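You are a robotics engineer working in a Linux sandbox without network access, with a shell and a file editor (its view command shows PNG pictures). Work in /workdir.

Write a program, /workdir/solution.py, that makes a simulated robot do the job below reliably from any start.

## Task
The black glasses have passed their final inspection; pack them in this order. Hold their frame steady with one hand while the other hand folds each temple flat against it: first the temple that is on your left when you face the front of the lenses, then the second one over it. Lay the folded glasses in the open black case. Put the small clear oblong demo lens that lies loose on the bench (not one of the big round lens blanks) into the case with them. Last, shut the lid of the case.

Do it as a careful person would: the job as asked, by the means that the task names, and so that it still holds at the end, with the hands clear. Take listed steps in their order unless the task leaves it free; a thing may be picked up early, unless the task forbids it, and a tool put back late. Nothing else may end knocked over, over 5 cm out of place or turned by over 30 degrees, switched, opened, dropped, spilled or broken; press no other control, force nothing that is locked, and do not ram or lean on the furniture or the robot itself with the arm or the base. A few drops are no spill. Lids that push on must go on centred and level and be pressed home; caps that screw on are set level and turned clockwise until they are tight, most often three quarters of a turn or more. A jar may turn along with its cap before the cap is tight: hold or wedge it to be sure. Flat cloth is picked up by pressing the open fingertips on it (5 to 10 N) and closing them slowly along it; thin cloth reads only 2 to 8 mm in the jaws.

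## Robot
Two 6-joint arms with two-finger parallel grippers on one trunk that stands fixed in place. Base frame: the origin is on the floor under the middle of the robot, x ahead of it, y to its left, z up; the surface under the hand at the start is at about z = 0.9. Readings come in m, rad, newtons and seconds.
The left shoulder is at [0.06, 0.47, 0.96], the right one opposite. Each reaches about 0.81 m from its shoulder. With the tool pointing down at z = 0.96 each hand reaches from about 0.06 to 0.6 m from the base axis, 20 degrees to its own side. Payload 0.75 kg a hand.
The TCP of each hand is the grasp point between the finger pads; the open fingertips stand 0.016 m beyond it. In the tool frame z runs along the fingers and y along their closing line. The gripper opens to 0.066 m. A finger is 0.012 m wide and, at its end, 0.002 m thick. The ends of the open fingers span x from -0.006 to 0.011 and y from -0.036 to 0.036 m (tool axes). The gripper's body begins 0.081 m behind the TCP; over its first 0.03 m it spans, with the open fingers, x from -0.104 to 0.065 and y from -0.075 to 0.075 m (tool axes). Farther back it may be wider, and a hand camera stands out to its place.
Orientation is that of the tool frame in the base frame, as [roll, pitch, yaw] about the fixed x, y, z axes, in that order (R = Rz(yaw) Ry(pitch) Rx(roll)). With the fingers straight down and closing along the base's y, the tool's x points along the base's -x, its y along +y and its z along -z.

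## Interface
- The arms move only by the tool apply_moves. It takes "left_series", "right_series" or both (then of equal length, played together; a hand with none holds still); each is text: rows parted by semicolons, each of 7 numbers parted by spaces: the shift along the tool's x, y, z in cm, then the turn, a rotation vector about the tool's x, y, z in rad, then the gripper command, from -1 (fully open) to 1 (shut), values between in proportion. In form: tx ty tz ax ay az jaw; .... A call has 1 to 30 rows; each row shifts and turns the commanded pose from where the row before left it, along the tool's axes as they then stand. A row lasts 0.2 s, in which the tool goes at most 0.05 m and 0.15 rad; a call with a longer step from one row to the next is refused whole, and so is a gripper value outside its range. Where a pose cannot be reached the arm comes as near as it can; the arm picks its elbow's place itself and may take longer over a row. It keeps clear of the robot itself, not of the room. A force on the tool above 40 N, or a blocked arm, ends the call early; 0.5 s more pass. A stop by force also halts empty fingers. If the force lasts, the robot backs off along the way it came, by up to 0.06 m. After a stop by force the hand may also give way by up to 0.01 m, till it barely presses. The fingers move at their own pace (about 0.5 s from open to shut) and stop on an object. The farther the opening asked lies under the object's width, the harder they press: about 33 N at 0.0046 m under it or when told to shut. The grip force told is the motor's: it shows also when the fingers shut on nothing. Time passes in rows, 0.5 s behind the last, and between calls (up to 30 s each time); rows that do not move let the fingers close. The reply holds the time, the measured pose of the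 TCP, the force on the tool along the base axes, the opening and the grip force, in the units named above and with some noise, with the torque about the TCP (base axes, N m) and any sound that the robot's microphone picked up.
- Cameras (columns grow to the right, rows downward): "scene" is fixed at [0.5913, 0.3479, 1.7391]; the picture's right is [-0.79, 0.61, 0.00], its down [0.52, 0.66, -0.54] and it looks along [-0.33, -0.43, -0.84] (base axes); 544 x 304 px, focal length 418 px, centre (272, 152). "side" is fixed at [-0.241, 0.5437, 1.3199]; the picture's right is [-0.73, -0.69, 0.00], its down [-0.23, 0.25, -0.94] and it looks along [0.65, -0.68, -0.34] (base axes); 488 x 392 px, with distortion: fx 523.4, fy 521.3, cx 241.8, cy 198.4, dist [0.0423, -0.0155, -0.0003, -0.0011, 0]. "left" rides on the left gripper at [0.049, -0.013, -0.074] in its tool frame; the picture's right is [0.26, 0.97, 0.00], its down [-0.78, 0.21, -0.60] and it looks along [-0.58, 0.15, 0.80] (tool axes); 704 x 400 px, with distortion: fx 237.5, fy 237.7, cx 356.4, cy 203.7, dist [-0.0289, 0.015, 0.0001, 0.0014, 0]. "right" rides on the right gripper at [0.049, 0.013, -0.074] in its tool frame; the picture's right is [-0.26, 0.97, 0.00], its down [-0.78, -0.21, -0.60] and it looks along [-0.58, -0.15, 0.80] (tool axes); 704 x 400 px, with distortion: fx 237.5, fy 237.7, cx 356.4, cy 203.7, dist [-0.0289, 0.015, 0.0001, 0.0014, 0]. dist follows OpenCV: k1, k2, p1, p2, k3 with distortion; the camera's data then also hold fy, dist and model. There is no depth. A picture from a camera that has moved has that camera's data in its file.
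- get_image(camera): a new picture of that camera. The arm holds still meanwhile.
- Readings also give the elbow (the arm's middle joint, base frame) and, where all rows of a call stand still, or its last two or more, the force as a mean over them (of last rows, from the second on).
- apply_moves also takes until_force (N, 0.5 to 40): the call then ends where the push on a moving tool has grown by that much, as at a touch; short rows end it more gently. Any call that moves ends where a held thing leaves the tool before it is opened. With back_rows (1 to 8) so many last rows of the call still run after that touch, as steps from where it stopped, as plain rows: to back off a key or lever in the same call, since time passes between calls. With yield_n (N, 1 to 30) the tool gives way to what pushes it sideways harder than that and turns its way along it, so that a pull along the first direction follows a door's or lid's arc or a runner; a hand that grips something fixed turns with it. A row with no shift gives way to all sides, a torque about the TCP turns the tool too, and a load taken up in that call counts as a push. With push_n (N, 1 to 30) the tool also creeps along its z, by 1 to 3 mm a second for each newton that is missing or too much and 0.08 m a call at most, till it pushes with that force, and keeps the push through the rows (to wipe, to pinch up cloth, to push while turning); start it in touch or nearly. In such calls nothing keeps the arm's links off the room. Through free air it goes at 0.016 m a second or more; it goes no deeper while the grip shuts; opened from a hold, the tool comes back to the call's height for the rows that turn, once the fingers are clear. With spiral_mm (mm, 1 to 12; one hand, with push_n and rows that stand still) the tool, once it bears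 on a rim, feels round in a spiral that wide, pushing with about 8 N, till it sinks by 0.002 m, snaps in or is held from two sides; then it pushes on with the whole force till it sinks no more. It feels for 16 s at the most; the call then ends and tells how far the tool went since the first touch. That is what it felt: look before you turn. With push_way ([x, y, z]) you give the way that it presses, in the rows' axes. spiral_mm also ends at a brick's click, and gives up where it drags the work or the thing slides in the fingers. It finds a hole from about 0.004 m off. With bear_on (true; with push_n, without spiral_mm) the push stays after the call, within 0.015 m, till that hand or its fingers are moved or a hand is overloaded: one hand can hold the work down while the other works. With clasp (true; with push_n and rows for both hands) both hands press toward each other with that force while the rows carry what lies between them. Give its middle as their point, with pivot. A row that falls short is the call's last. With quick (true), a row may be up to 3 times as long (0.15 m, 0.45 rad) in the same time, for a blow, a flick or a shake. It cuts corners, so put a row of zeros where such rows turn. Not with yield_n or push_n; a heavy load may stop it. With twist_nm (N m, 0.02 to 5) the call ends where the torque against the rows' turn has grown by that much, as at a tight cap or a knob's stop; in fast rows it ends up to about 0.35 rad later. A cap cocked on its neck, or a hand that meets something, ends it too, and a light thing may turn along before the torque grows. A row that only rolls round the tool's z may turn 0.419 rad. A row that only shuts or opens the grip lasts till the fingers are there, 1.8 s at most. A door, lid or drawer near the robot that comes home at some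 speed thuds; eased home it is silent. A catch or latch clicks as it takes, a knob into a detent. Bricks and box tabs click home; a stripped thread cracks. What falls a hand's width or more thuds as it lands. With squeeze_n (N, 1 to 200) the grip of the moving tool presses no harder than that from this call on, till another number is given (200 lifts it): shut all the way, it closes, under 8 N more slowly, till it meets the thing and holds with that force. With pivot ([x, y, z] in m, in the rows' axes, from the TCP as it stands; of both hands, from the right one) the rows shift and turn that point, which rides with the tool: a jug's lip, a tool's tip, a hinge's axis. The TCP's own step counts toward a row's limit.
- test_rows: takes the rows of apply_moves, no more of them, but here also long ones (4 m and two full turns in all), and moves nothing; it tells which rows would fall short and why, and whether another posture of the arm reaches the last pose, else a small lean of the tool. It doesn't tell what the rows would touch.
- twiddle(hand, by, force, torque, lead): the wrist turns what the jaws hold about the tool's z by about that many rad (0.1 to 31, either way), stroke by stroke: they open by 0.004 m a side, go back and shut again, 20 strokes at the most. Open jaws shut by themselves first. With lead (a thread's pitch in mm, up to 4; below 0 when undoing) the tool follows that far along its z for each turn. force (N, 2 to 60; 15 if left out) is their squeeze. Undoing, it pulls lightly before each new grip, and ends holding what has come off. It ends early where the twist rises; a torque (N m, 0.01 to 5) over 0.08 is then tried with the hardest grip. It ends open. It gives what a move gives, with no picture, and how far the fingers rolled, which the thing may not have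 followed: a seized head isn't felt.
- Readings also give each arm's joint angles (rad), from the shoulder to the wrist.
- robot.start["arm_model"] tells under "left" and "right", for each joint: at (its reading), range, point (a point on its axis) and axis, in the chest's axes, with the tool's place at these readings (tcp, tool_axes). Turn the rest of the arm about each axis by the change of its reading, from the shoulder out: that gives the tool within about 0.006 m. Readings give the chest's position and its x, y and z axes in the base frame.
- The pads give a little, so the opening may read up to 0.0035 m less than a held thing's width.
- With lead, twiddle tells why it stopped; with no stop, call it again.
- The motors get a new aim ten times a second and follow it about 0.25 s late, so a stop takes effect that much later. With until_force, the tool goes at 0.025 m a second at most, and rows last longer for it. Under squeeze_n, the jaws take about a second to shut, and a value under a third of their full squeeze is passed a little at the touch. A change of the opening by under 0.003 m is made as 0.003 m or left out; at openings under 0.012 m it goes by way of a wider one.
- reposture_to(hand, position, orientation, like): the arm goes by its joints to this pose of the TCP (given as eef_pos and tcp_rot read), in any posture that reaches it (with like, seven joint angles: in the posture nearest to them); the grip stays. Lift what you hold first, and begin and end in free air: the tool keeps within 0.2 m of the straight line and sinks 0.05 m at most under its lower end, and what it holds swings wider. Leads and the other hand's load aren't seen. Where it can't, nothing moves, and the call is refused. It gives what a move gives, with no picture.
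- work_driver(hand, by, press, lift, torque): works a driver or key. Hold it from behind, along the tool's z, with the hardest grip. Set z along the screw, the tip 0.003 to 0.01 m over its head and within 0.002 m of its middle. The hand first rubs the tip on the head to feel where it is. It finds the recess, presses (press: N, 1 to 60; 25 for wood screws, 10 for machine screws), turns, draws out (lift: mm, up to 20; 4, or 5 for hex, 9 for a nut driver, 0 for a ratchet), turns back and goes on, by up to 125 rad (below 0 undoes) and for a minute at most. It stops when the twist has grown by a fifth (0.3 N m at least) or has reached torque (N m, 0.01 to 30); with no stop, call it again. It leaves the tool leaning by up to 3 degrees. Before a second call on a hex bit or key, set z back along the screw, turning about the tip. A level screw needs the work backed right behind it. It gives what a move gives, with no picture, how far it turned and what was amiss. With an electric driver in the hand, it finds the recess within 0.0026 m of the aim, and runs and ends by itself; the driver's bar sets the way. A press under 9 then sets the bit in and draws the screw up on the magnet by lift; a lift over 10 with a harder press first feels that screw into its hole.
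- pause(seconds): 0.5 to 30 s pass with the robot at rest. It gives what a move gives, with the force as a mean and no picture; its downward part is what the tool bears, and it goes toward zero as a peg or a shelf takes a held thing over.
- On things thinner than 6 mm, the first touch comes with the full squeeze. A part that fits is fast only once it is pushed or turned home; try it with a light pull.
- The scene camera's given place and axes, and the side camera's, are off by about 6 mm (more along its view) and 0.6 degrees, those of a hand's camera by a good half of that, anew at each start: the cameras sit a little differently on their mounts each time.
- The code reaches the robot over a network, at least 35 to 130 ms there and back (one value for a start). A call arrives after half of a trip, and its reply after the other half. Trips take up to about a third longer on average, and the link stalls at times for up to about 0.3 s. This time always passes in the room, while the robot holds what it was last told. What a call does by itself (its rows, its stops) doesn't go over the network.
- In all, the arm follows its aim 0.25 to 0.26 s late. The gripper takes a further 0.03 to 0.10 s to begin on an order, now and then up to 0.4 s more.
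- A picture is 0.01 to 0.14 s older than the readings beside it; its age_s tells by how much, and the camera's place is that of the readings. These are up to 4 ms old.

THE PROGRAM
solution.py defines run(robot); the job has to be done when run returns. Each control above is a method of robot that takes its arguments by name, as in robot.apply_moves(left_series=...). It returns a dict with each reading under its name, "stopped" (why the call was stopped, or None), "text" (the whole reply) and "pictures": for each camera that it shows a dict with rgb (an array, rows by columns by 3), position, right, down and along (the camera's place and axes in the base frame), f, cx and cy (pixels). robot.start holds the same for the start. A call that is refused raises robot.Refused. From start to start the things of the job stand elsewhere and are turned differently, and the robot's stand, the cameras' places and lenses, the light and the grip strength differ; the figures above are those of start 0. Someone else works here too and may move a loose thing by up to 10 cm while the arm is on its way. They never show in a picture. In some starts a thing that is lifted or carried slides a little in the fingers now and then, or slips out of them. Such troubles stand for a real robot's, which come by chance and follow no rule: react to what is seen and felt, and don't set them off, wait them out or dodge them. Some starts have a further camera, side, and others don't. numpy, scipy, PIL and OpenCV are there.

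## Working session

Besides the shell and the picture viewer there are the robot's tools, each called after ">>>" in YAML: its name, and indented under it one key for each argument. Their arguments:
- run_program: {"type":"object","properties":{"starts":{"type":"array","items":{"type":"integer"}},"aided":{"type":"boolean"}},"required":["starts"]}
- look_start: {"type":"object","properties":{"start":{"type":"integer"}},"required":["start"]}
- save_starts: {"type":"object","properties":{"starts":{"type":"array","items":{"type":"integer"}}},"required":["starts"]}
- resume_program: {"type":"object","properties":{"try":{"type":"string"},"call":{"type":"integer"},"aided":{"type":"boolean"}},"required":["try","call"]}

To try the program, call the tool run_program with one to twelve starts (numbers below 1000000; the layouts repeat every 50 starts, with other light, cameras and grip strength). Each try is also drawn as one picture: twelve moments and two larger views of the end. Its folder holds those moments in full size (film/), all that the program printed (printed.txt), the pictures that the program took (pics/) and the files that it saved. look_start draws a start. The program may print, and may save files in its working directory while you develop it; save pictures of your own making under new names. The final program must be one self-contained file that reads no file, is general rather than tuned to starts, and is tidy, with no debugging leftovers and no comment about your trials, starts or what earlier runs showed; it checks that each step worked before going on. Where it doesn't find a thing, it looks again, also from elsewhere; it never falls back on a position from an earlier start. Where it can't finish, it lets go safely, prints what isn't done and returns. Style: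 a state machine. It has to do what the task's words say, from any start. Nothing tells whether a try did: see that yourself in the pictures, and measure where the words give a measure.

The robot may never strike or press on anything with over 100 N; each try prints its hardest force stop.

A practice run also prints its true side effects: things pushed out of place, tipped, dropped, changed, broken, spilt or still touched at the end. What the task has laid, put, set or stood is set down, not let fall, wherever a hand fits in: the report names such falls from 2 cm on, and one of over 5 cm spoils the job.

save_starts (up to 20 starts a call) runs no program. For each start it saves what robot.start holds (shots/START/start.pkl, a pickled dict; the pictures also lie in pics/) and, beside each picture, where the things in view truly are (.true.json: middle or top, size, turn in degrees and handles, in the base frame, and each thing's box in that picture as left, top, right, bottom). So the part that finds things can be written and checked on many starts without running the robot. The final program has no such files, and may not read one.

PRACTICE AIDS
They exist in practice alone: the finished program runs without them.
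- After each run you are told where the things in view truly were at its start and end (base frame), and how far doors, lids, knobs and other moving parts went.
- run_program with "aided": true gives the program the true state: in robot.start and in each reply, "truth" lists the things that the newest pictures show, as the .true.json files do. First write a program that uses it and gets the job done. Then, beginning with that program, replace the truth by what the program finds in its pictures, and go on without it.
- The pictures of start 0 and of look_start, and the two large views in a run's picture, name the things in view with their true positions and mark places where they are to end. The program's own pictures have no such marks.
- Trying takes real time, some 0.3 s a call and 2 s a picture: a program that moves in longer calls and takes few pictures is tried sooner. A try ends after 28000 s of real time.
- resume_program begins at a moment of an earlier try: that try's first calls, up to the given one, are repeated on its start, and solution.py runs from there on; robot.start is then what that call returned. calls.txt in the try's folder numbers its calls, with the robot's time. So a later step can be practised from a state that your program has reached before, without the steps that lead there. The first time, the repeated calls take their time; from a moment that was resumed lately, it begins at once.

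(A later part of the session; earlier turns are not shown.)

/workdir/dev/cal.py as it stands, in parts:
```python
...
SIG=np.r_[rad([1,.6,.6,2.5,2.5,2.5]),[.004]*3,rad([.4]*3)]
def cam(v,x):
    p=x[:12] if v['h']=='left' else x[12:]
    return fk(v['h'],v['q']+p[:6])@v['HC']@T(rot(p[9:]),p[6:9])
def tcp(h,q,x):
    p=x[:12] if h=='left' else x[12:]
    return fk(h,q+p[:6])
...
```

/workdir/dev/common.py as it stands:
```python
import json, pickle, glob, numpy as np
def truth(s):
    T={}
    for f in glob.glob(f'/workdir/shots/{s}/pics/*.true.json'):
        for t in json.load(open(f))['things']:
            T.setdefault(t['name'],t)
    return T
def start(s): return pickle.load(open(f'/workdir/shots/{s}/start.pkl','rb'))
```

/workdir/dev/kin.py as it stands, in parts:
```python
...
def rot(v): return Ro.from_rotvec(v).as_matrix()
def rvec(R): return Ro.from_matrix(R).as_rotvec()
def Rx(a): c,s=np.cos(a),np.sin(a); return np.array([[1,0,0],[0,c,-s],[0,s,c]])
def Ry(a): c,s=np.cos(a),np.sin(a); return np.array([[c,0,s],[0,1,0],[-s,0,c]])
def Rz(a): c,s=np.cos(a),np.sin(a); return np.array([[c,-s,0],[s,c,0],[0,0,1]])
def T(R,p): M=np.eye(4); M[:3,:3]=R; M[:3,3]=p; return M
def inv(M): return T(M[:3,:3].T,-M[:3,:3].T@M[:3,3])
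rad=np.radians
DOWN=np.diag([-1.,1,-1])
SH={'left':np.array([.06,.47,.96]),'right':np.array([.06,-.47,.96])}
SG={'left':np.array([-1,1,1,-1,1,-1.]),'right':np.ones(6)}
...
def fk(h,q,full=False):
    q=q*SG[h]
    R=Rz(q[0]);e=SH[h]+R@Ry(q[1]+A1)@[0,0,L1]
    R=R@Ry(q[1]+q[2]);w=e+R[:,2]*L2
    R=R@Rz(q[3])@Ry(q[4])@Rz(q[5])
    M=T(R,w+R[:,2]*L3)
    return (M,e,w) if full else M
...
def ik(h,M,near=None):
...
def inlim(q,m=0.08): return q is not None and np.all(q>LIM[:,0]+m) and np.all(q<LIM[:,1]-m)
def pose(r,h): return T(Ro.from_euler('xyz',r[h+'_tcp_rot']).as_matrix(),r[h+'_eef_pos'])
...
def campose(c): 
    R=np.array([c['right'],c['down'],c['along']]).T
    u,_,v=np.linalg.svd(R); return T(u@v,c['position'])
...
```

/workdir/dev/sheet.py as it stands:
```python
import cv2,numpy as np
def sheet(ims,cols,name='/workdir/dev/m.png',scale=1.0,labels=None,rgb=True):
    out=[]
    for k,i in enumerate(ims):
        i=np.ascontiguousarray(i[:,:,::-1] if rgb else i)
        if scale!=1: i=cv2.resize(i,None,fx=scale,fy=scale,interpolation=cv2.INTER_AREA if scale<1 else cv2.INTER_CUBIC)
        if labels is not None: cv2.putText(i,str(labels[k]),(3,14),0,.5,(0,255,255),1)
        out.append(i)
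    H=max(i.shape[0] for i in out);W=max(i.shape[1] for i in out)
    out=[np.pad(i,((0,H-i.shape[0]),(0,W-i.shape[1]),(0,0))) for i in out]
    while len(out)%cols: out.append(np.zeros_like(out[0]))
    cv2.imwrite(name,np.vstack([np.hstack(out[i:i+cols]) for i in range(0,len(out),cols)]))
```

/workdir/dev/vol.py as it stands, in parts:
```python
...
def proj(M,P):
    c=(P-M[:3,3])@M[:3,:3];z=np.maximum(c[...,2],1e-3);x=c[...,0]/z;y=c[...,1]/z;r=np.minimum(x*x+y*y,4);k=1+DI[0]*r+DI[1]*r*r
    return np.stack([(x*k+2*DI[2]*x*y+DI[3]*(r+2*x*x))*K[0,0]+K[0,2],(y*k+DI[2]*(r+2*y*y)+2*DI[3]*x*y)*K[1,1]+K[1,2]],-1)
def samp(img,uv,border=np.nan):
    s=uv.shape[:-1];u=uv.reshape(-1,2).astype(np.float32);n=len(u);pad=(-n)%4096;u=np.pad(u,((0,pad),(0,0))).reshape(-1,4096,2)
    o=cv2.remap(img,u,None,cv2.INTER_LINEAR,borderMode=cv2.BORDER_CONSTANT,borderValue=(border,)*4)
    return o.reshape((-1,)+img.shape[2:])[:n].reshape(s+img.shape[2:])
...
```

>>> run_program:
  starts: [8]

```text
start 8: the program ran to its end; ended at 43 s after 65 calls; force stops 0; side effects: none; picture: runs/005_start8/film.png
truly, at the start (base frame, m): glasses middle [0.331, -0.002, 0.918], turned -102.0 degrees; left temple middle [0.415, 0.051, 0.907], turned to 0.0 degrees (shut 0.0, open 89.0); right temple middle [0.386, -0.085, 0.907], turned to 0.0 degrees (shut 0.0, open 89.0); black glasses case top [0.389, 0.248, 0.903], turned 169.0 degrees; demo lens middle [0.383, -0.188, 0.902], turned -50.0 degrees; glasses case middle [0.389, 0.246, 0.915], turned 169.0 degrees; black case lid middle [0.374, 0.172, 0.946], turned to 138.0 degrees (shut 0.0, open 138.0); order card middle [0.541, -0.467, 1.148], turned -89.0 degrees; lens cloth middle [0.362, -0.575, 0.901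], its own corners [[0.35, -0.501, 0.903], [0.298, -0.615, 0.902], [0.373, -0.647, 0.903], [0.423, -0.534, 0.9]], 97% lying open; used lens block middle [0.434, -0.605, 0.904], turned -90.0 degrees; spray button middle [0.57, 0.114, 0.982], slid to -0.0 (shut 0.0, open 0.005); lens spray middle [0.57, 0.114, 0.938], turned -90.0 degrees; lens envelope middle [0.548, 0.022, 0.9], turned -92.0 degrees; lid middle [0.656, 0.05, 1.037], turned -82.0 degrees; precision screwdriver middle [0.609, 0.072, 0.904], turned -29.0 degrees
truly, at the end (base frame, m): glasses middle [0.331, -0.002, 0.918], turned -102.0 degrees; left temple middle [0.415, 0.051, 0.907], turned to 0.0 degrees (shut 0.0, open 89.0); right temple middle [0.386, -0.085, 0.907], turned to 0.0 degrees (shut 0.0, open 89.0); black glasses case top [0.389, 0.248, 0.903], turned 169.0 degrees; demo lens middle [0.383, -0.188, 0.902], turned -50.0 degrees; glasses case middle [0.389, 0.246, 0.915], turned 169.0 degrees; black case lid middle [0.374, 0.172, 0.946], turned to 138.0 degrees (shut 0.0, open 138.0); spray button middle [0.57, 0.114, 0.982], slid to -0.0 (shut 0.0, open 0.005); lens spray middle [0.57, 0.114, 0.938], turned -90.0 degrees; lens envelope middle [0.547, -0.07, 0.9], turned -91.0 degrees; lens envelope middle [0.548, 0.022, 0.9], turned -92.0 degrees; precision screwdriver middle [0.609, 0.072, 0.904], turned -29.0 degrees; lid middle [0.656, 0.05, 1.037], turned -82.0 degrees; rinse bottle middle [0.656, 0.05, 0.97], turned -82.0 degrees; used lens block middle [0.656, 0.106, 0.904], turned -90.0 degrees; backing strip middle [0.634, -0.196, 0.9], turned -94.0 degrees
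truly, parts that move: left temple turns from 0 (shut) to 89 (open) degrees: 0 at the start, 0 to 0 on the way, 0 at the end; right temple turns from 0 (shut) to 89 (open) degrees: 0 at the start, 0 to 0 on the way, 0 at the end; black case lid turns from 0 (shut) to 138 (open) degrees: 138 at the start, 138 to 138 on the way, 138 at the end; spray button slides from 0 (shut) to 5 (open) mm: -0 at the start, -0 to -0 on the way, -0 at the end; pliers handle turns from 0 (shut) to 30 (open) degrees: 0 at the start, 0 to 0 on the way, 0 at the end
45 90 every row is in reach
0 30 45 0 every row is in reach
0 30 45 -90 every row is in reach
0 30 35 90 every row is in reach
0 30 35 0 every row is in reach
0 30 55 90 every row is in reach
0 30 55 0 every row is in reach
short [ 0.0566  0.129  -0.0085] h: 0.0
right_grasp_force: 23.6
right_joint angles: [0.663, 0.045, 0.0, 1.948, 0.838, 0.827, -1.391]
right_elbow: [0.1179, -0.4251, 1.2571]
left joints allow a turn about the tool's z of: [0.0, -6.109]
chest position: [-0.0, 0.0, 0.9599]
chest axes: [[1.0, 0.0, 0.0], [0.0, 1.0, 0.0], [0.0, 0.0, 1.0]]
0 15 45 90 every row is in reach
0 15 45 0 every row is in reach
0 15 45 -90 every row is in reach
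0 15 35 90 every row is in reach
0 15 35 0 every row is in reach
0 15 55 90 every row is in reach
0 15 55 0 every row is in reach
short [ 0.056   0.1281 -0.0088] th: 0.0
right_grasp_force: 23.8
right_joint angles: [0.663, 0.044, 0.0, 1.948, 0.838, 0.827, -1.393]
right_elbow: [0.117, -0.4252, 1.2569]
left joints allow a turn about the tool's z of: [0.0, -6.109]
chest position: [-0.0, 0.0, 0.9599]
chest axes: [[1.0, 0.0, 0.0], [0.0, 1.0, 0.0], [0.0, 0.0, 1.0]]
0 0 45 90 every row is in reach
0 0 45 0 every row is in reach
0 0 45 -90 every row is in reach
0 0 35 90 every row is in reach
0 0 35 0 every row is in reach
0 0 55 90 every row is in reach
0 0 55 0 every row is in reach
short [ 0.0563  0.1275 -0.0088] dth: 0.0
right_grasp_force: 24.2
right_joint angles: [0.663, 0.044, 0.0, 1.95, 0.838, 0.829, -1.393]
right_elbow: [0.117, -0.4252, 1.2569]
left joints allow a turn about the tool's z of: [0.0, -6.109]
chest position: [-0.0, 0.0, 0.9599]
chest axes: [[1.0, 0.0, 0.0], [0.0, 1.0, 0.0], [0.0, 0.0, 1.0]]
-90 30 45 90 every row is in reach
-90 30 45 0 every row is in reach
-90 30 45 -90 every row is in reach
-90 30 35 90 every row is in reach
-90 30 35 0 every row is in reach
-90 30 55 90 every row is in reach
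-90 30 55 0 every row is in reach
short [ 0.056   0.1276 -0.0091] width: 0.0
right_grasp_force: 24.2
right_joint angles: [0.663, 0.042, 0.0, 1.95, 0.84, 0.829, -1.393]
right_elbow: [0.117, -0.426, 1.2572]
left joints allow a turn about the tool's z of: [0.0, -6.109]
chest position: [-0.0, 0.0, 0.9599]
chest axes: [[1.0, 0.0, 0.0], [0.0, 1.0, 0.0], [0.0, 0.0, 1.0]]
-180 30 45 90 every row is in reach
-180 30 45 0 every row is in reach
-180 30 45 -90 every row is in reach
-180 30 35 90 every row is in reach
-180 30 35 0 every row is in reach
-180 30 55 90 every row is in reach
-180 30 55 0 every row is in reach
```

```bash
cd /workdir/dev; head -c 1500 ../runs/005_start8/printed.txt; python3 -c "
from sheet import *;from kin import *
L=pickle.load(open('../runs/005_start8/log.pkl','rb'))
for l in L: print(l['r']['left_eef_pos'],l['r']['left_joint angles'],l['r']['right_eef_pos'])
sheet([(255*(l['pic']['rgb']/255.)**.6).astype(np.uint8) for l in L],3,scale=.7)"
```

```text
short [0.06   0.1294 0.0037] h: 0.0
right_grasp_force: 24.1
right_joint angles: [0.665, 0.047, 0.0, 1.946, 0.838, 0.827, -1.391]
right_elbow: [0.1179, -0.4251, 1.2571]
left joints allow a turn about the tool's z of: [0.0, -5.934]
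chest position: [-0.0, 0.0, 0.9599]
chest axes: [[1.0, 0.0, 0.0], [0.0, 1.0, 0.0], [0.0, 0.0, 1.0]]
0 30 45 90 every row is in reach
0 30 45 0 every row is in reach
0 30 45 -90 every row is in reach
0 30 35 90 every row is in reach
0 30 35 0 every row is in reach
0 30 55 90 every row is in reach
0 30 55 0 every row is in reach
short [ 0.0566  0.129  -0.0085] h: 0.0
right_grasp_force: 23.6
right_joint angles: [0.663, 0.045, 0.0, 1.948, 0.838, 0.827, -1.391]
right_elbow: [0.1179, -0.4251, 1.2571]
left joints allow a turn about the tool's z of: [0.0, -6.109]
chest position: [-0.0, 0.0, 0.9599]
chest axes: [[1.0, 0.0, 0.0], [0.0, 1.0, 0.0], [0.0, 0.0, 1.0]]
0 15 45 90 every row is in reach
0 15 45 0 every row is in reach
0 15 45 -90 every row is in reach
0 15 35 90 every row is in reach
0 15 35 0 every row is in reach
0 15 55 90 every row is in reach
0 15 55 0 every row is in reach
short [ 0.056   0.1281 -0.0088] th: 0.0
right_grasp_force: 23.8
right_joint angles: [0.663, 0.044, 0.0, 1.948, 0.838, 0.827, -1.393]
right_elbow: [0.117, -0.4252, 1.2569]
left joints allow a turn about the tool's z of: [0.0, -6.109]
chest position: [-0.0, 0.0, 0.9599]
chest axes: [[1.0, 0.0, 0.0], [0.0, 1.0, 0.0], [0.0, 0.0, 1.0]]
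0 0 45 90 every row is in reach
0 0 45 0 every[0.3281, 0.1023, 1.0224] [0.939, 0.342, 0.0, 1.23, 0.003, 1.58, 0.939] [0.332, -0.0814, 1.0012]
[0.3289, 0.1014, 1.0218] [0.942, 0.346, 0.0, 1.227, -0.002, 1.576, 0.162] [0.3316, -0.0811, 1.0007]
[0.3302, 0.0998, 1.0218] [0.941, 0.346, 0.0, 1.227, -0.003, 1.566, -0.628] [0.3316, -0.0811, 1.0]
[0.3309, 0.0993, 1.0214] [0.942, 0.346, 0.0, 1.227, -0.005, 1.562, -0.628] [0.3315, -0.0811, 0.9997]
[0.3304, 0.0998, 1.0213] [0.942, 0.347, 0.0, 1.227, -0.005, 1.566, -1.408] [0.3312, -0.081, 0.9993]
[0.3307, 0.0994, 1.0203] [0.942, 0.347, 0.0, 1.23, -0.005, 1.56, -2.194] [0.3311, -0.081, 0.999]
[0.3303, 0.0999, 1.0201] [0.942, 0.347, 0.0, 1.23, -0.003, 1.562, -3.06] [0.331, -0.0813, 0.9985]
[0.3296, 0.0994, 1.0199] [0.944, 0.347, 0.0, 1.23, -0.003, 1.562, -3.06] [0.331, -0.0813, 0.9984]
[0.3291, 0.0989, 1.0197] [0.946, 0.347, 0.0, 1.23, -0.003, 1.562, -2.016] [0.3309, -0.0812, 0.9981]
```

View /workdir/dev/m.png

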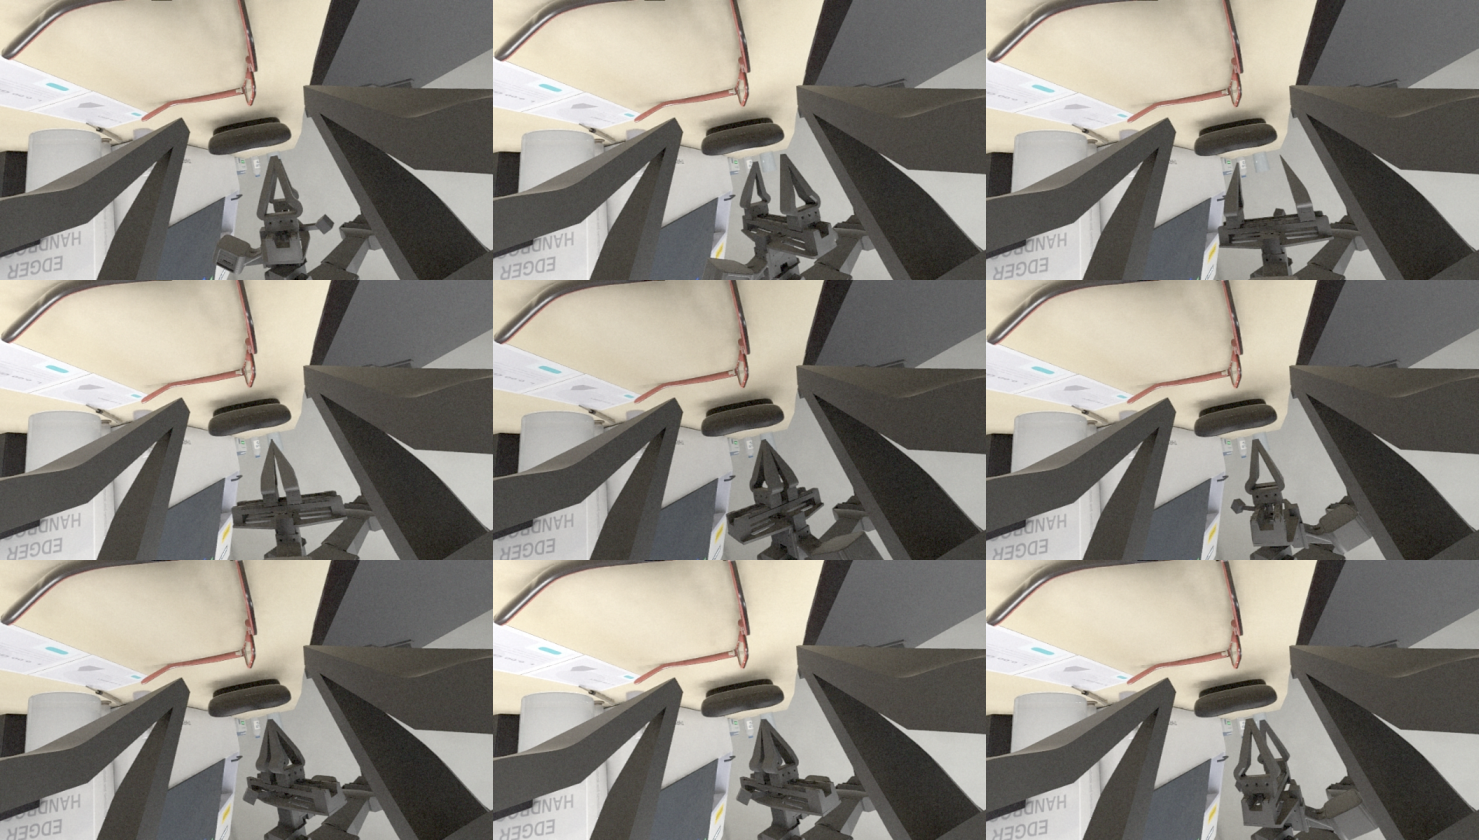

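```bash
cd /workdir/dev; cat > grip.py <<'EOF'
from vol import *
V,x=pickle.load(open('V8.pkl','rb'))
L=pickle.load(open('../runs/005_start8/log.pkl','rb'));out=[]
for i,pl in [(0,'x'),(2,'y'),(3,'y')]:
    l=L[i];P=pose(l['r'],'right');M=cam(dict(h='right',q=ik('right',P),HC=inv(P)@campose(l['pic'])),x)
    Tl=tcp('left',ik('left',pose(l['r'],'left')),x);print((inv(Tl)@M)[:3,3])
    a,z=np.meshgrid(np.arange(-.11,.11,.0004),np.arange(-.2,.03,.0004))
    Q=np.stack([a,0*a+(.033 if (inv(Tl)@M)[1,3]>0 else -.033),z] if pl=='x' else [0*a,a,z],-1)@Tl[:3,:3].T+Tl[:3,3]
    im=samp(l['pic']['rgb'],proj(M,Q),0);im=(255*(im/255.)**.5).astype(np.uint8)
    for k in range(-10,11,2):
        im[::3,int((k*.01+.11)/.0004)]=(255,0,0) if k else (0,0,255)
    for k in range(-18,3,2): im[int((k*.01+.2)/.0004),::3]=(255,0,0) if k else (0,0,255)
    out.append(im)
sheet(out,3)
EOF
python3 grip.py
```

```text
[ 0.022  -0.2632 -0.0059]
[-0.2609 -0.0244 -0.0038]
[-0.2603 -0.0254 -0.0032]
```

View /workdir/dev/m.png

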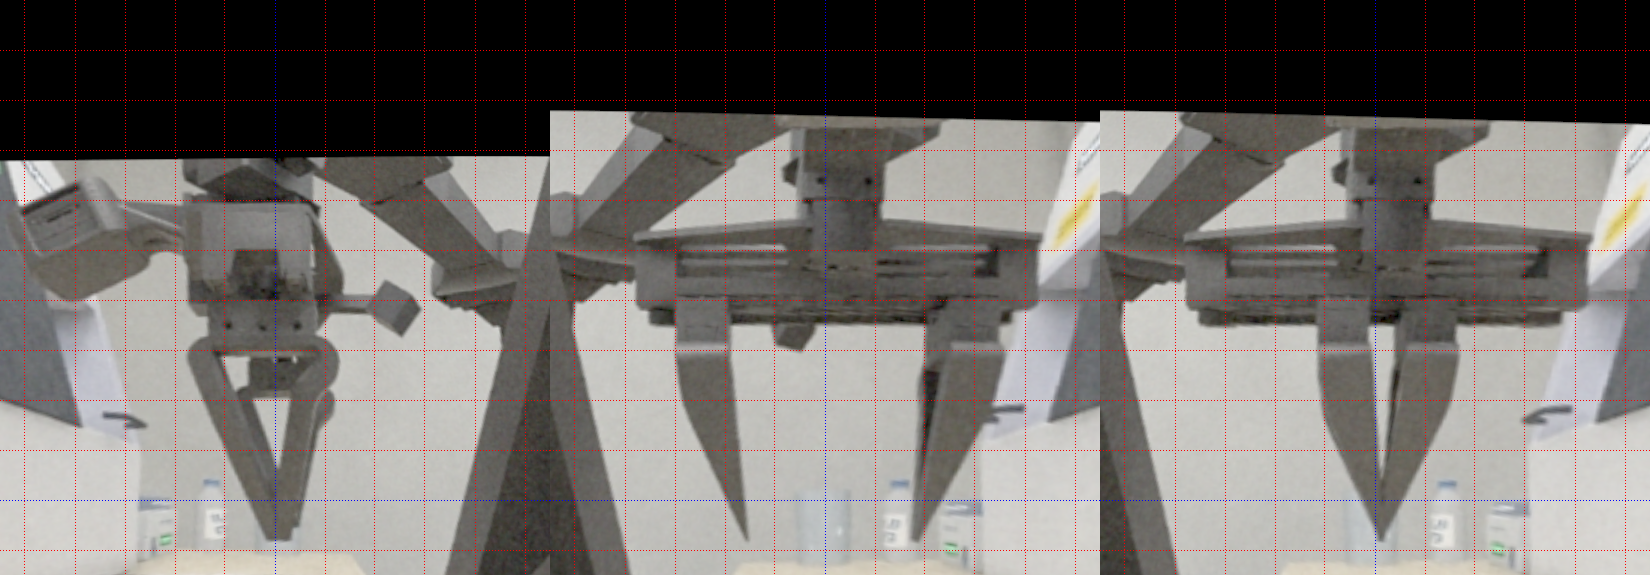

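```bash
cd /workdir/dev; cat > room.py <<'EOF'
from vol import *
from common import *
def projc(c,P):
    M=campose(c);d=c.get('dist',np.zeros(5));q=(P-M[:3,3])@M[:3,:3];z=np.maximum(q[...,2],1e-3);x=q[...,0]/z;y=q[...,1]/z;r=np.minimum(x*x+y*y,4);k=1+d[0]*r+d[1]*r*r
    return np.stack([x*k*c['f']+c['cx'],y*k*c.get('fy',c['f'])+c['cy']],-1)
def shift(s):
    t=truth(s)
    if 'lens spray' in t: return np.array(t['lens spray']['centre'][:2])-[.57,.064]
if __name__=='__main__':
    X,Y=np.meshgrid(np.arange(.15,.85,.001),np.arange(.7,-.7,-.001),indexing='ij');I=[];pts=[]
    for s in range(40):
        d=shift(s)
        if d is None: continue
        c=start(s)['pictures']['scene']
        a=samp(c['rgb'].astype(np.float32),projc(c,np.stack([X+d[0],Y+d[1],0*X+.9],-1)));I.append(a.astype(np.float16))
        t=truth(s);pts.append([np.array(t[n]['centre'][:2])-d for n in('glasses','glasses case','demo lens','black case lid')])
    I=np.array(I);warm=(I[...,0].astype(np.float32)-I[...,2])
    im=np.nan_to_num(np.nanmedian(I,0)).astype(np.uint8)
    for k in np.arange(.2,.85,.1): im[int(round((k-.15)*1000)),::4]=(255,0,0)
    for k in np.arange(-.6,.7,.1): im[::4,int(round((.7-k)*1000))]=(255,0,0) if abs(k)>.01 else (0,0,255)
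    for p in pts:
        for q,c in zip(p,[(255,0,255),(0,0,0),(0,160,255),(0,160,0)]): cv2.circle(im,(int((.7-q[1])*1000),int((q[0]-.15)*1000)),3,c,-1)
    sheet([im[::-1]],1)
EOF
python3 room.py 2>&1 | grep -v -i warn
```

```text
(no output)
```

View /workdir/dev/m.png

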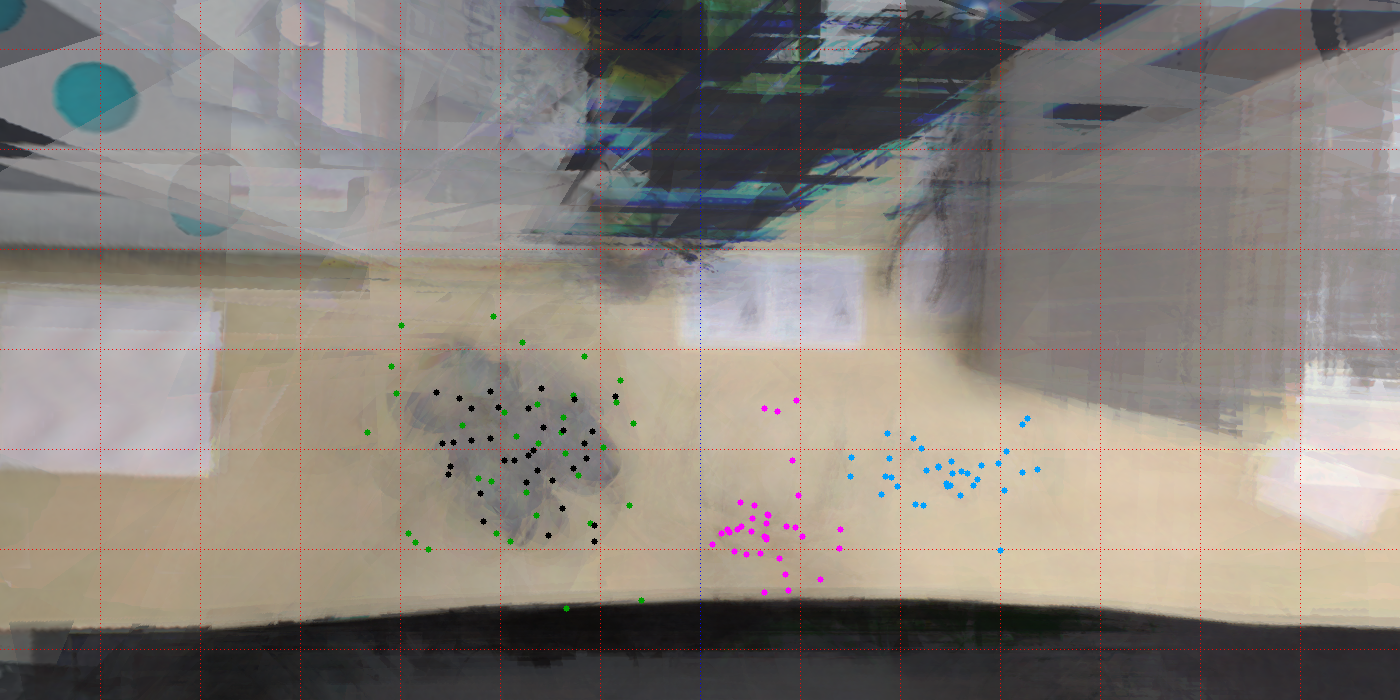

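```bash
cd /workdir/dev; cat > apex.py <<'EOF'
from vol import *
from scipy.optimize import least_squares
def apex(I,side):
    g=np.sort(np.array([i[...,1] for i in I]),0)[-1].astype(np.float32)
    g=cv2.resize(g,None,fx=4,fy=4,interpolation=cv2.INTER_LINEAR)
    hi=np.median(g[300:450,1000:1800]);lo=np.percentile(g,20)
    n,lab,st,_=cv2.connectedComponentsWithStats((g<(hi+lo)/2).astype(np.uint8))
    k=[i for i in range(1,n) if st[i,4]>16*8000];v,u=np.nonzero(np.isin(lab,k));u=(u+.5)/4-.5;v=(v+.5)/4-.5
    s=((u-360)*side>0)&(np.abs(u-360)<160);u=u[s];v=v[s];j=np.argmin(v+.7*side*u);return np.array([u[j],v[j]])
obs=[]
for s in (0,3,8):
    V,x=pickle.load(open(f'V{s}.pkl','rb'))
    for h in SH:
        for jaw in (-1,0):
            W=[v for v in V if v['h']==h and v['jaw']==jaw];p=x[:12] if h=='left' else x[12:]
            C=W[0]['HC']@T(rot(p[9:]),p[6:9])
            for side in (-1,1): obs.append((s,h,C,side,W[0]['w'],apex([v['rgb'] for v in W],side)))
def res(a): return np.concatenate([proj(C,np.array([a[0],side*(w/2+a[1]),a[2]]))-u for s,h,C,side,w,u in obs])
o=least_squares(res,[.008,.001,.016]);print(o.x);print(o.fun.reshape(-1,8).round(1))
for s in (0,3,8):
  for h in SH:
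    ob=[b for b in obs if b[0]==s and b[1]==h]
    for sub in (ob[:2],ob):
        f=lambda t:np.concatenate([proj(T(np.eye(3),t)@C,np.array([o.x[0],side*(w/2+o.x[1]),o.x[2]]))-u for s,h,C,side,w,u in sub])
        r=least_squares(f,np.zeros(3));print(s,h,(r.x*1e3).round(1),np.abs(r.fun).max().round(2),end=' | ')
    print()
EOF
python3 apex.py
```

```text
[0.008  0.0003 0.0163]
[[ 0.6 -1.6  1.8 -2.3 -0.3  0.2  0.9 -0.6]
 [ 0.2 -0.9  1.3  0.2  0.4 -1.4  1.6 -0.8]
 [ 2.7 -0.5  3.9 -1.3 -0.1  1.1  0.8  0.4]
 [-0.4  1.4 -3.   2.6  0.3  0.2  0.3  1. ]
 [ 0.6  4.3  0.8  3.1 -4.2  1.5 -3.4  0.4]
 [ 0.4 -2.1 -1.2 -1.3  0.3 -1.6  0.4 -1.6]]
0 left [ 1.1  0.3 -0.2] 0.6 | 0 left [ 0.8  0.1 -0.5] 1.42 | 
0 right [ 0.2  0.4 -0.3] 0.67 | 0 right [ 0.4  0.4 -0.3] 1.0 | 
3 left [ 1.   1.2 -0.5] 0.6 | 3 left [ 0.6  0.7 -0.7] 1.64 | 
3 right [-1.1 -1.   0.9] 0.19 | 3 right [-0.9 -0.5  0.9] 1.55 | 
8 left [-1.1  0.6 -0.9] 0.47 | 8 left [-0.9 -0.4 -0.6] 2.59 | 
8 right [ 0.2 -0.1  1.2] 0.29 | 8 right [0.2 0.  1.1] 0.77 | 
```

```bash
cd /workdir/dev; cat > survey_design.py <<'EOF'
from vol import *
rng=np.random.default_rng(1)
V,x=pickle.load(open('V0.pkl','rb'));B=pickle.load(open('../runs/004_start0/ba.pkl','rb'))
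X=B['X'];X=X[(X[:,0]>.49)&(X[:,0]<1.2)&(X[:,2]>.88)];X=X[rng.choice(len(X),150,replace=False)]+[.04,.02,0]
HC={h:[v for v in V if v['h']==h][0]['HC'] for h in SH}
MK={(v['h'],v['jaw']):v['mask'].astype(np.float32) for v in V}
gx,gy=np.meshgrid(np.arange(.23,.66,.025),np.arange(-.45,.42,.025));GP=np.c_[gx.ravel(),gy.ravel(),0*gx.ravel()+.9]
GW=np.where(GP[:,0]<.57,1,.4)
MIR=np.diag([1.,-1,1,1])
def mk(par):
    x,y,z,yaw,pit,side=par;return T(Rx(rad(side))@Ry(rad(pit))@Rz(rad(yaw))@DOWN,[x,y,z])
HP=np.array([[0,.04,.016,1],[0,-.04,.016,1],[-.104,.02,-.1,1],[-.104,-.02,-.1,1],[.065,0,-.08,1],[.025,.075,-.08,1],[.025,-.075,-.08,1],[-.035,.075,-.08,1],[-.035,-.075,-.08,1],[0,-.04,-.2,1]])
def vis(h,jaw,M,P):
    uv=proj(M,P);return (samp(MK[h,jaw],uv)<.5)&((P-M[:3,3])@M[:3,2]>.05)
cands=[]
while len(cands)<500:
    par=[round(rng.uniform(.24,.4),2),round(rng.uniform(.06,.32),2),round(rng.uniform(1.04,1.16),2),int(rng.integers(-11,8))*10,int(rng.integers(-2,5))*10,int(rng.integers(-4,4))*10]
    M=mk(par);q=ik('left',M);Bp=HP@M.T
    if not inlim(q,.25) or q[4]<.5 or q[2]<.6 or abs(q[3])>1.1 or Bp[:,2].min()<1.025 or Bp[:,1].min()<.04 or Bp[:,0].max()>.49 or (Bp[Bp[:,1]>.17,0]>.41).any(): continue
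    c=dict(par=par,jaw=-1 if len(cands)%3==0 else 1,v=[])
    for h,Mh in (('left',M),('right',MIR@M@MIR)):
        v=dict(h=h,q=ik(h,Mh),HC=HC[h]);C=cam(v,np.zeros(24));uv=proj(C,X);s=vis(h,c['jaw'],C,X)
        Jx=np.stack([(proj(cam(v,np.eye(24)[i]*1e-5),X)-uv)/1e-5 for i in range(24)],-1)*s[:,None,None]
        JX=np.stack([(proj(C,X+np.eye(3)[i]*1e-5)-uv)/1e-5 for i in range(3)],-1)*s[:,None,None]
        d=GP-C[:3,3];dn=np.linalg.norm(d,axis=1)
        c['v'].append((np.einsum('nai,naj->ij',Jx,Jx),np.einsum('nai,naj->nij',Jx,JX),np.einsum('nai,naj->nij',JX,JX),vis(h,c['jaw'],C,GP)*np.minimum(1,(-d[:,2]/dn/dn**2)/12)))
    c['A'],c['B'],c['C'],c['cov']=[a+b for a,b in zip(*c['v'])];cands.append(c)
Js=[]
for h,p in (('left',[.4,.15,.92]),('left',[.38,0,.95]),('right',[.38,-.2,.92]),('right',[.38,0,.95])):
    q=ik(h,T(DOWN,p));M=tcp(h,q,np.zeros(24))
    Js.append(np.array([np.r_[(tcp(h,q,e*1e-5)-M)[:3,3],.15*rvec(tcp(h,q,e*1e-5)[:3,:3]@M[:3,:3].T)]/1e-5 for e in np.eye(24)]).T)
Js=np.vstack(Js);sig=np.r_[SIG,SIG];sig[[6,7,8,18,19,20]]=.0007
def cost(S):
    A=sum(c['A'] for c in S);Bm=sum(c['B'] for c in S);Cm=sum(c['C'] for c in S)+np.eye(3)
    H=(A-np.einsum('nij,nkj->ik',Bm@np.linalg.inv(Cm),Bm))/9+np.diag(sig**-2)
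    e=np.sqrt(np.trace(Js@np.linalg.inv(H)@Js.T)/4)*1e3;cov=sum(c['cov'] for c in S)
    cv=(GW*np.exp(-cov/1.5)).mean();return e+8*cv+max(0,3-sum(c['jaw']<0 for c in S)),e,cv
S=[cands[i] for i in range(8)]
for rep in range(3):
    for k in range(8):
        S[k]=min(cands,key=lambda c:cost(S[:k]+[c]+S[k+1:])[0]+(9 if any(c is s for s in S[:k]+S[k+1:]) else 0))
    print(cost(S))
for c in sorted(S,key=lambda c:c['par'][3]): print(c['par'],c['jaw'],ik('left',mk(c['par'])).round(2))
print(sum(c['cov'] for c in S).reshape(gx.shape).T[::2,::2].round(1))
EOF
time python3 survey_design.py
```

```text
(np.float64(2.6849478672129905), np.float64(1.695416527298427), np.float64(0.12369141748932044))
(np.float64(2.67343272057222), np.float64(1.6783909831313364), np.float64(0.12438021718011047))
(np.float64(2.67343272057222), np.float64(1.6783909831313364), np.float64(0.12438021718011047))
[0.28, 0.25, 1.09, -110, -10, 30] 1 [ 1.04  0.03  1.53 -0.44  1.92 -1.  ]
[0.37, 0.12, 1.1, -50, -10, -10] -1 [ 0.85  0.22  1.17 -0.02  1.51 -0.  ]
[0.32, 0.2, 1.05, -30, 10, 10] -1 [0.8  0.22 1.34 0.01 1.83 0.29]
[0.25, 0.3, 1.07, 0, -20, -10] -1 [ 0.85 -0.59  2.12 -0.16  1.25  0.9 ]
[0.25, 0.3, 1.07, 40, -10, -40] -1 [ 0.27 -0.67  2.28  0.65  1.19  0.89]
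[0.26, 0.09, 1.1, 40, -20, -20] -1 [ 1.18 -0.06  1.58 -0.21  1.17  1.97]
[0.36, 0.25, 1.14, 50, -20, -40] -1 [ 0.4  -0.35  1.85  0.51  1.05  1.28]
[0.27, 0.07, 1.08, 70, 0, -40] 1 [ 0.91 -0.05  1.72  0.5   0.95  1.95]
[[2.4 2.  1.9 3.9 2.9 3.8 4.2 4.2 3.8 3.7 3.2 4.2 4.2 3.8 2.9 3.9 1.9 2. ]
 [2.1 3.3 2.8 5.4 4.  4.  5.  4.2 2.4 5.  3.3 4.2 5.  4.  3.8 4.8 2.8 3. ]
 [1.8 3.  3.6 3.9 4.3 3.4 4.6 4.5 5.1 5.6 5.1 4.5 4.3 3.4 3.7 3.9 3.6 3. ]
 [1.5 1.9 3.2 3.6 3.7 3.5 4.7 5.2 5.1 6.1 4.1 5.6 4.8 3.5 3.7 3.6 3.2 2.1]
 [1.4 2.3 3.2 2.7 3.7 4.9 3.4 4.3 4.2 5.1 5.5 4.4 4.2 4.4 3.7 2.7 3.2 2.3]
 [1.2 2.2 2.  2.7 3.5 3.9 3.  3.7 3.9 5.  4.6 4.2 4.2 3.7 3.5 2.7 2.  2.2]
 [1.2 1.4 1.9 2.1 2.7 3.1 3.4 3.5 4.1 3.8 3.6 3.7 3.4 3.  2.9 2.2 1.9 1.4]
 [0.8 1.1 1.6 1.8 2.2 2.7 2.8 2.8 3.1 2.9 3.1 2.7 2.8 2.5 2.3 1.8 1.6 1.2]
 [0.7 0.9 1.3 1.4 1.9 2.2 2.3 2.1 2.3 2.3 2.3 2.  2.  2.1 1.9 1.2 1.3 0.9]]
real	0m13.341s
user	0m13.002s
sys	0m0.392s
```

```bash
cd /workdir/dev; cat > lagfit.py <<'EOF'
from kin import *
def grav(h,q):
    M,e,w=fk(h,q,True); s=SH[h]; ax1=Rz(q[0]*SG[h][0])[:,1]
    fa=(w-e)/.3; ax4=(Rz(q[0]*SG[h][0])@Ry(q[1]+q[2])@Rz(q[3]*SG[h][3]))[:,1]
    ms=[(.8,(s+e)/2*.3+.7*e),(.75,e*.35+w*.65),(.85,w+M[:3,2]*.07-M[:3,0]*.01)]
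    def tq(p,ax,k): return sum(np.cross(c-p,[0,0,-9.81*m])@ax for m,c in ms[k:])
    return np.array([0,tq(s,ax1,0),tq(e,ax1,1),tq(w,fa*SG[h][3],2),tq(w,ax4,2),0])
rowsX=[[] for _ in range(6)]
for si,s in enumerate((0,3,8)):
  L=pickle.load(open(f'../runs/004_start{s}/log.pkl','rb'))
  for hi,h in enumerate(SH):
    prev=None
    for l in L:
        if l['h']!=h: continue
        q=ik(h,pose(l['r'],h),l['qc']);G=grav(h,q);w=fk(h,q,True)[2];r=np.linalg.norm((w-SH[h])[:2])
        if prev is not None:
            d=l['qc']-prev
            for j in range(6):
                if abs(d[j])>.07: rowsX[j].append((si*2+hi,np.sign(d[j]),G[j],np.degrees(l['qc']-q)[j],r,d[j]))
        prev=l['qc']
for j in range(6):
    a=np.array(rowsX[j]);oh=np.eye(6)[a[:,0].astype(int)]
    for name,g in (('G',a[:,2]),('r',a[:,4])):
        A=np.c_[a[:,1],a[:,1]*np.abs(g),g,oh];c=np.linalg.lstsq(A,a[:,3],rcond=None)[0];print(j,name,c.round(2),'res',np.std(A@c-a[:,3]).round(3),'range',g.min().round(2),g.max().round(2))
EOF
python3 lagfit.py
```

```text
0 G [ 0.13 -0.   -0.   -0.03  0.1  -0.04  0.14  0.07 -0.13] res 0.16 range 0.0 0.0
0 r [ 0.08  0.14 -0.39  0.14  0.25  0.12  0.29  0.23  0.03] res 0.156 range 0.18 0.55
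1 G [ 0.57  0.07 -0.14  0.51  0.62  0.49  0.52  0.3   0.06] res 0.18 range 1.78 9.66
1 r [ 0.42  1.57 -3.11  0.86  0.98  0.83  0.87  0.66  0.4 ] res 0.184 range 0.18 0.55
2 G [ 0.34  0.03 -0.14  0.39  0.32  0.81  0.43  0.7   0.15] res 0.301 range 3.62 4.27
2 r [ 0.69 -0.48  0.93 -0.59 -0.62 -0.14 -0.5  -0.27 -0.8 ] res 0.293 range 0.18 0.55
3 G [ 0.26 -0.07  0.15 -0.02 -0.27 -0.16 -0.37 -0.04  0.71] res 0.275 range -0.42 0.47
3 r [-0.03  0.64  1.1  -0.47 -0.7  -0.61 -0.76 -0.48  0.28] res 0.253 range 0.18 0.55
4 G [ 0.26  0.2  -0.09  0.03  0.04 -0.26  0.1  -0.12  0.09] res 0.241 range -0.27 0.44
4 r [ 0.5  -0.51  0.07  0.    0.01 -0.29  0.07 -0.14  0.05] res 0.239 range 0.18 0.55
5 G [ 0.32  0.   -0.   -0.03  0.1   0.07  0.14  0.03 -0.23] res 0.307 range 0.0 0.0
5 r [-0.01  0.81 -0.47  0.13  0.3   0.24  0.35  0.24 -0.03] res 0.296 range 0.18 0.55
```

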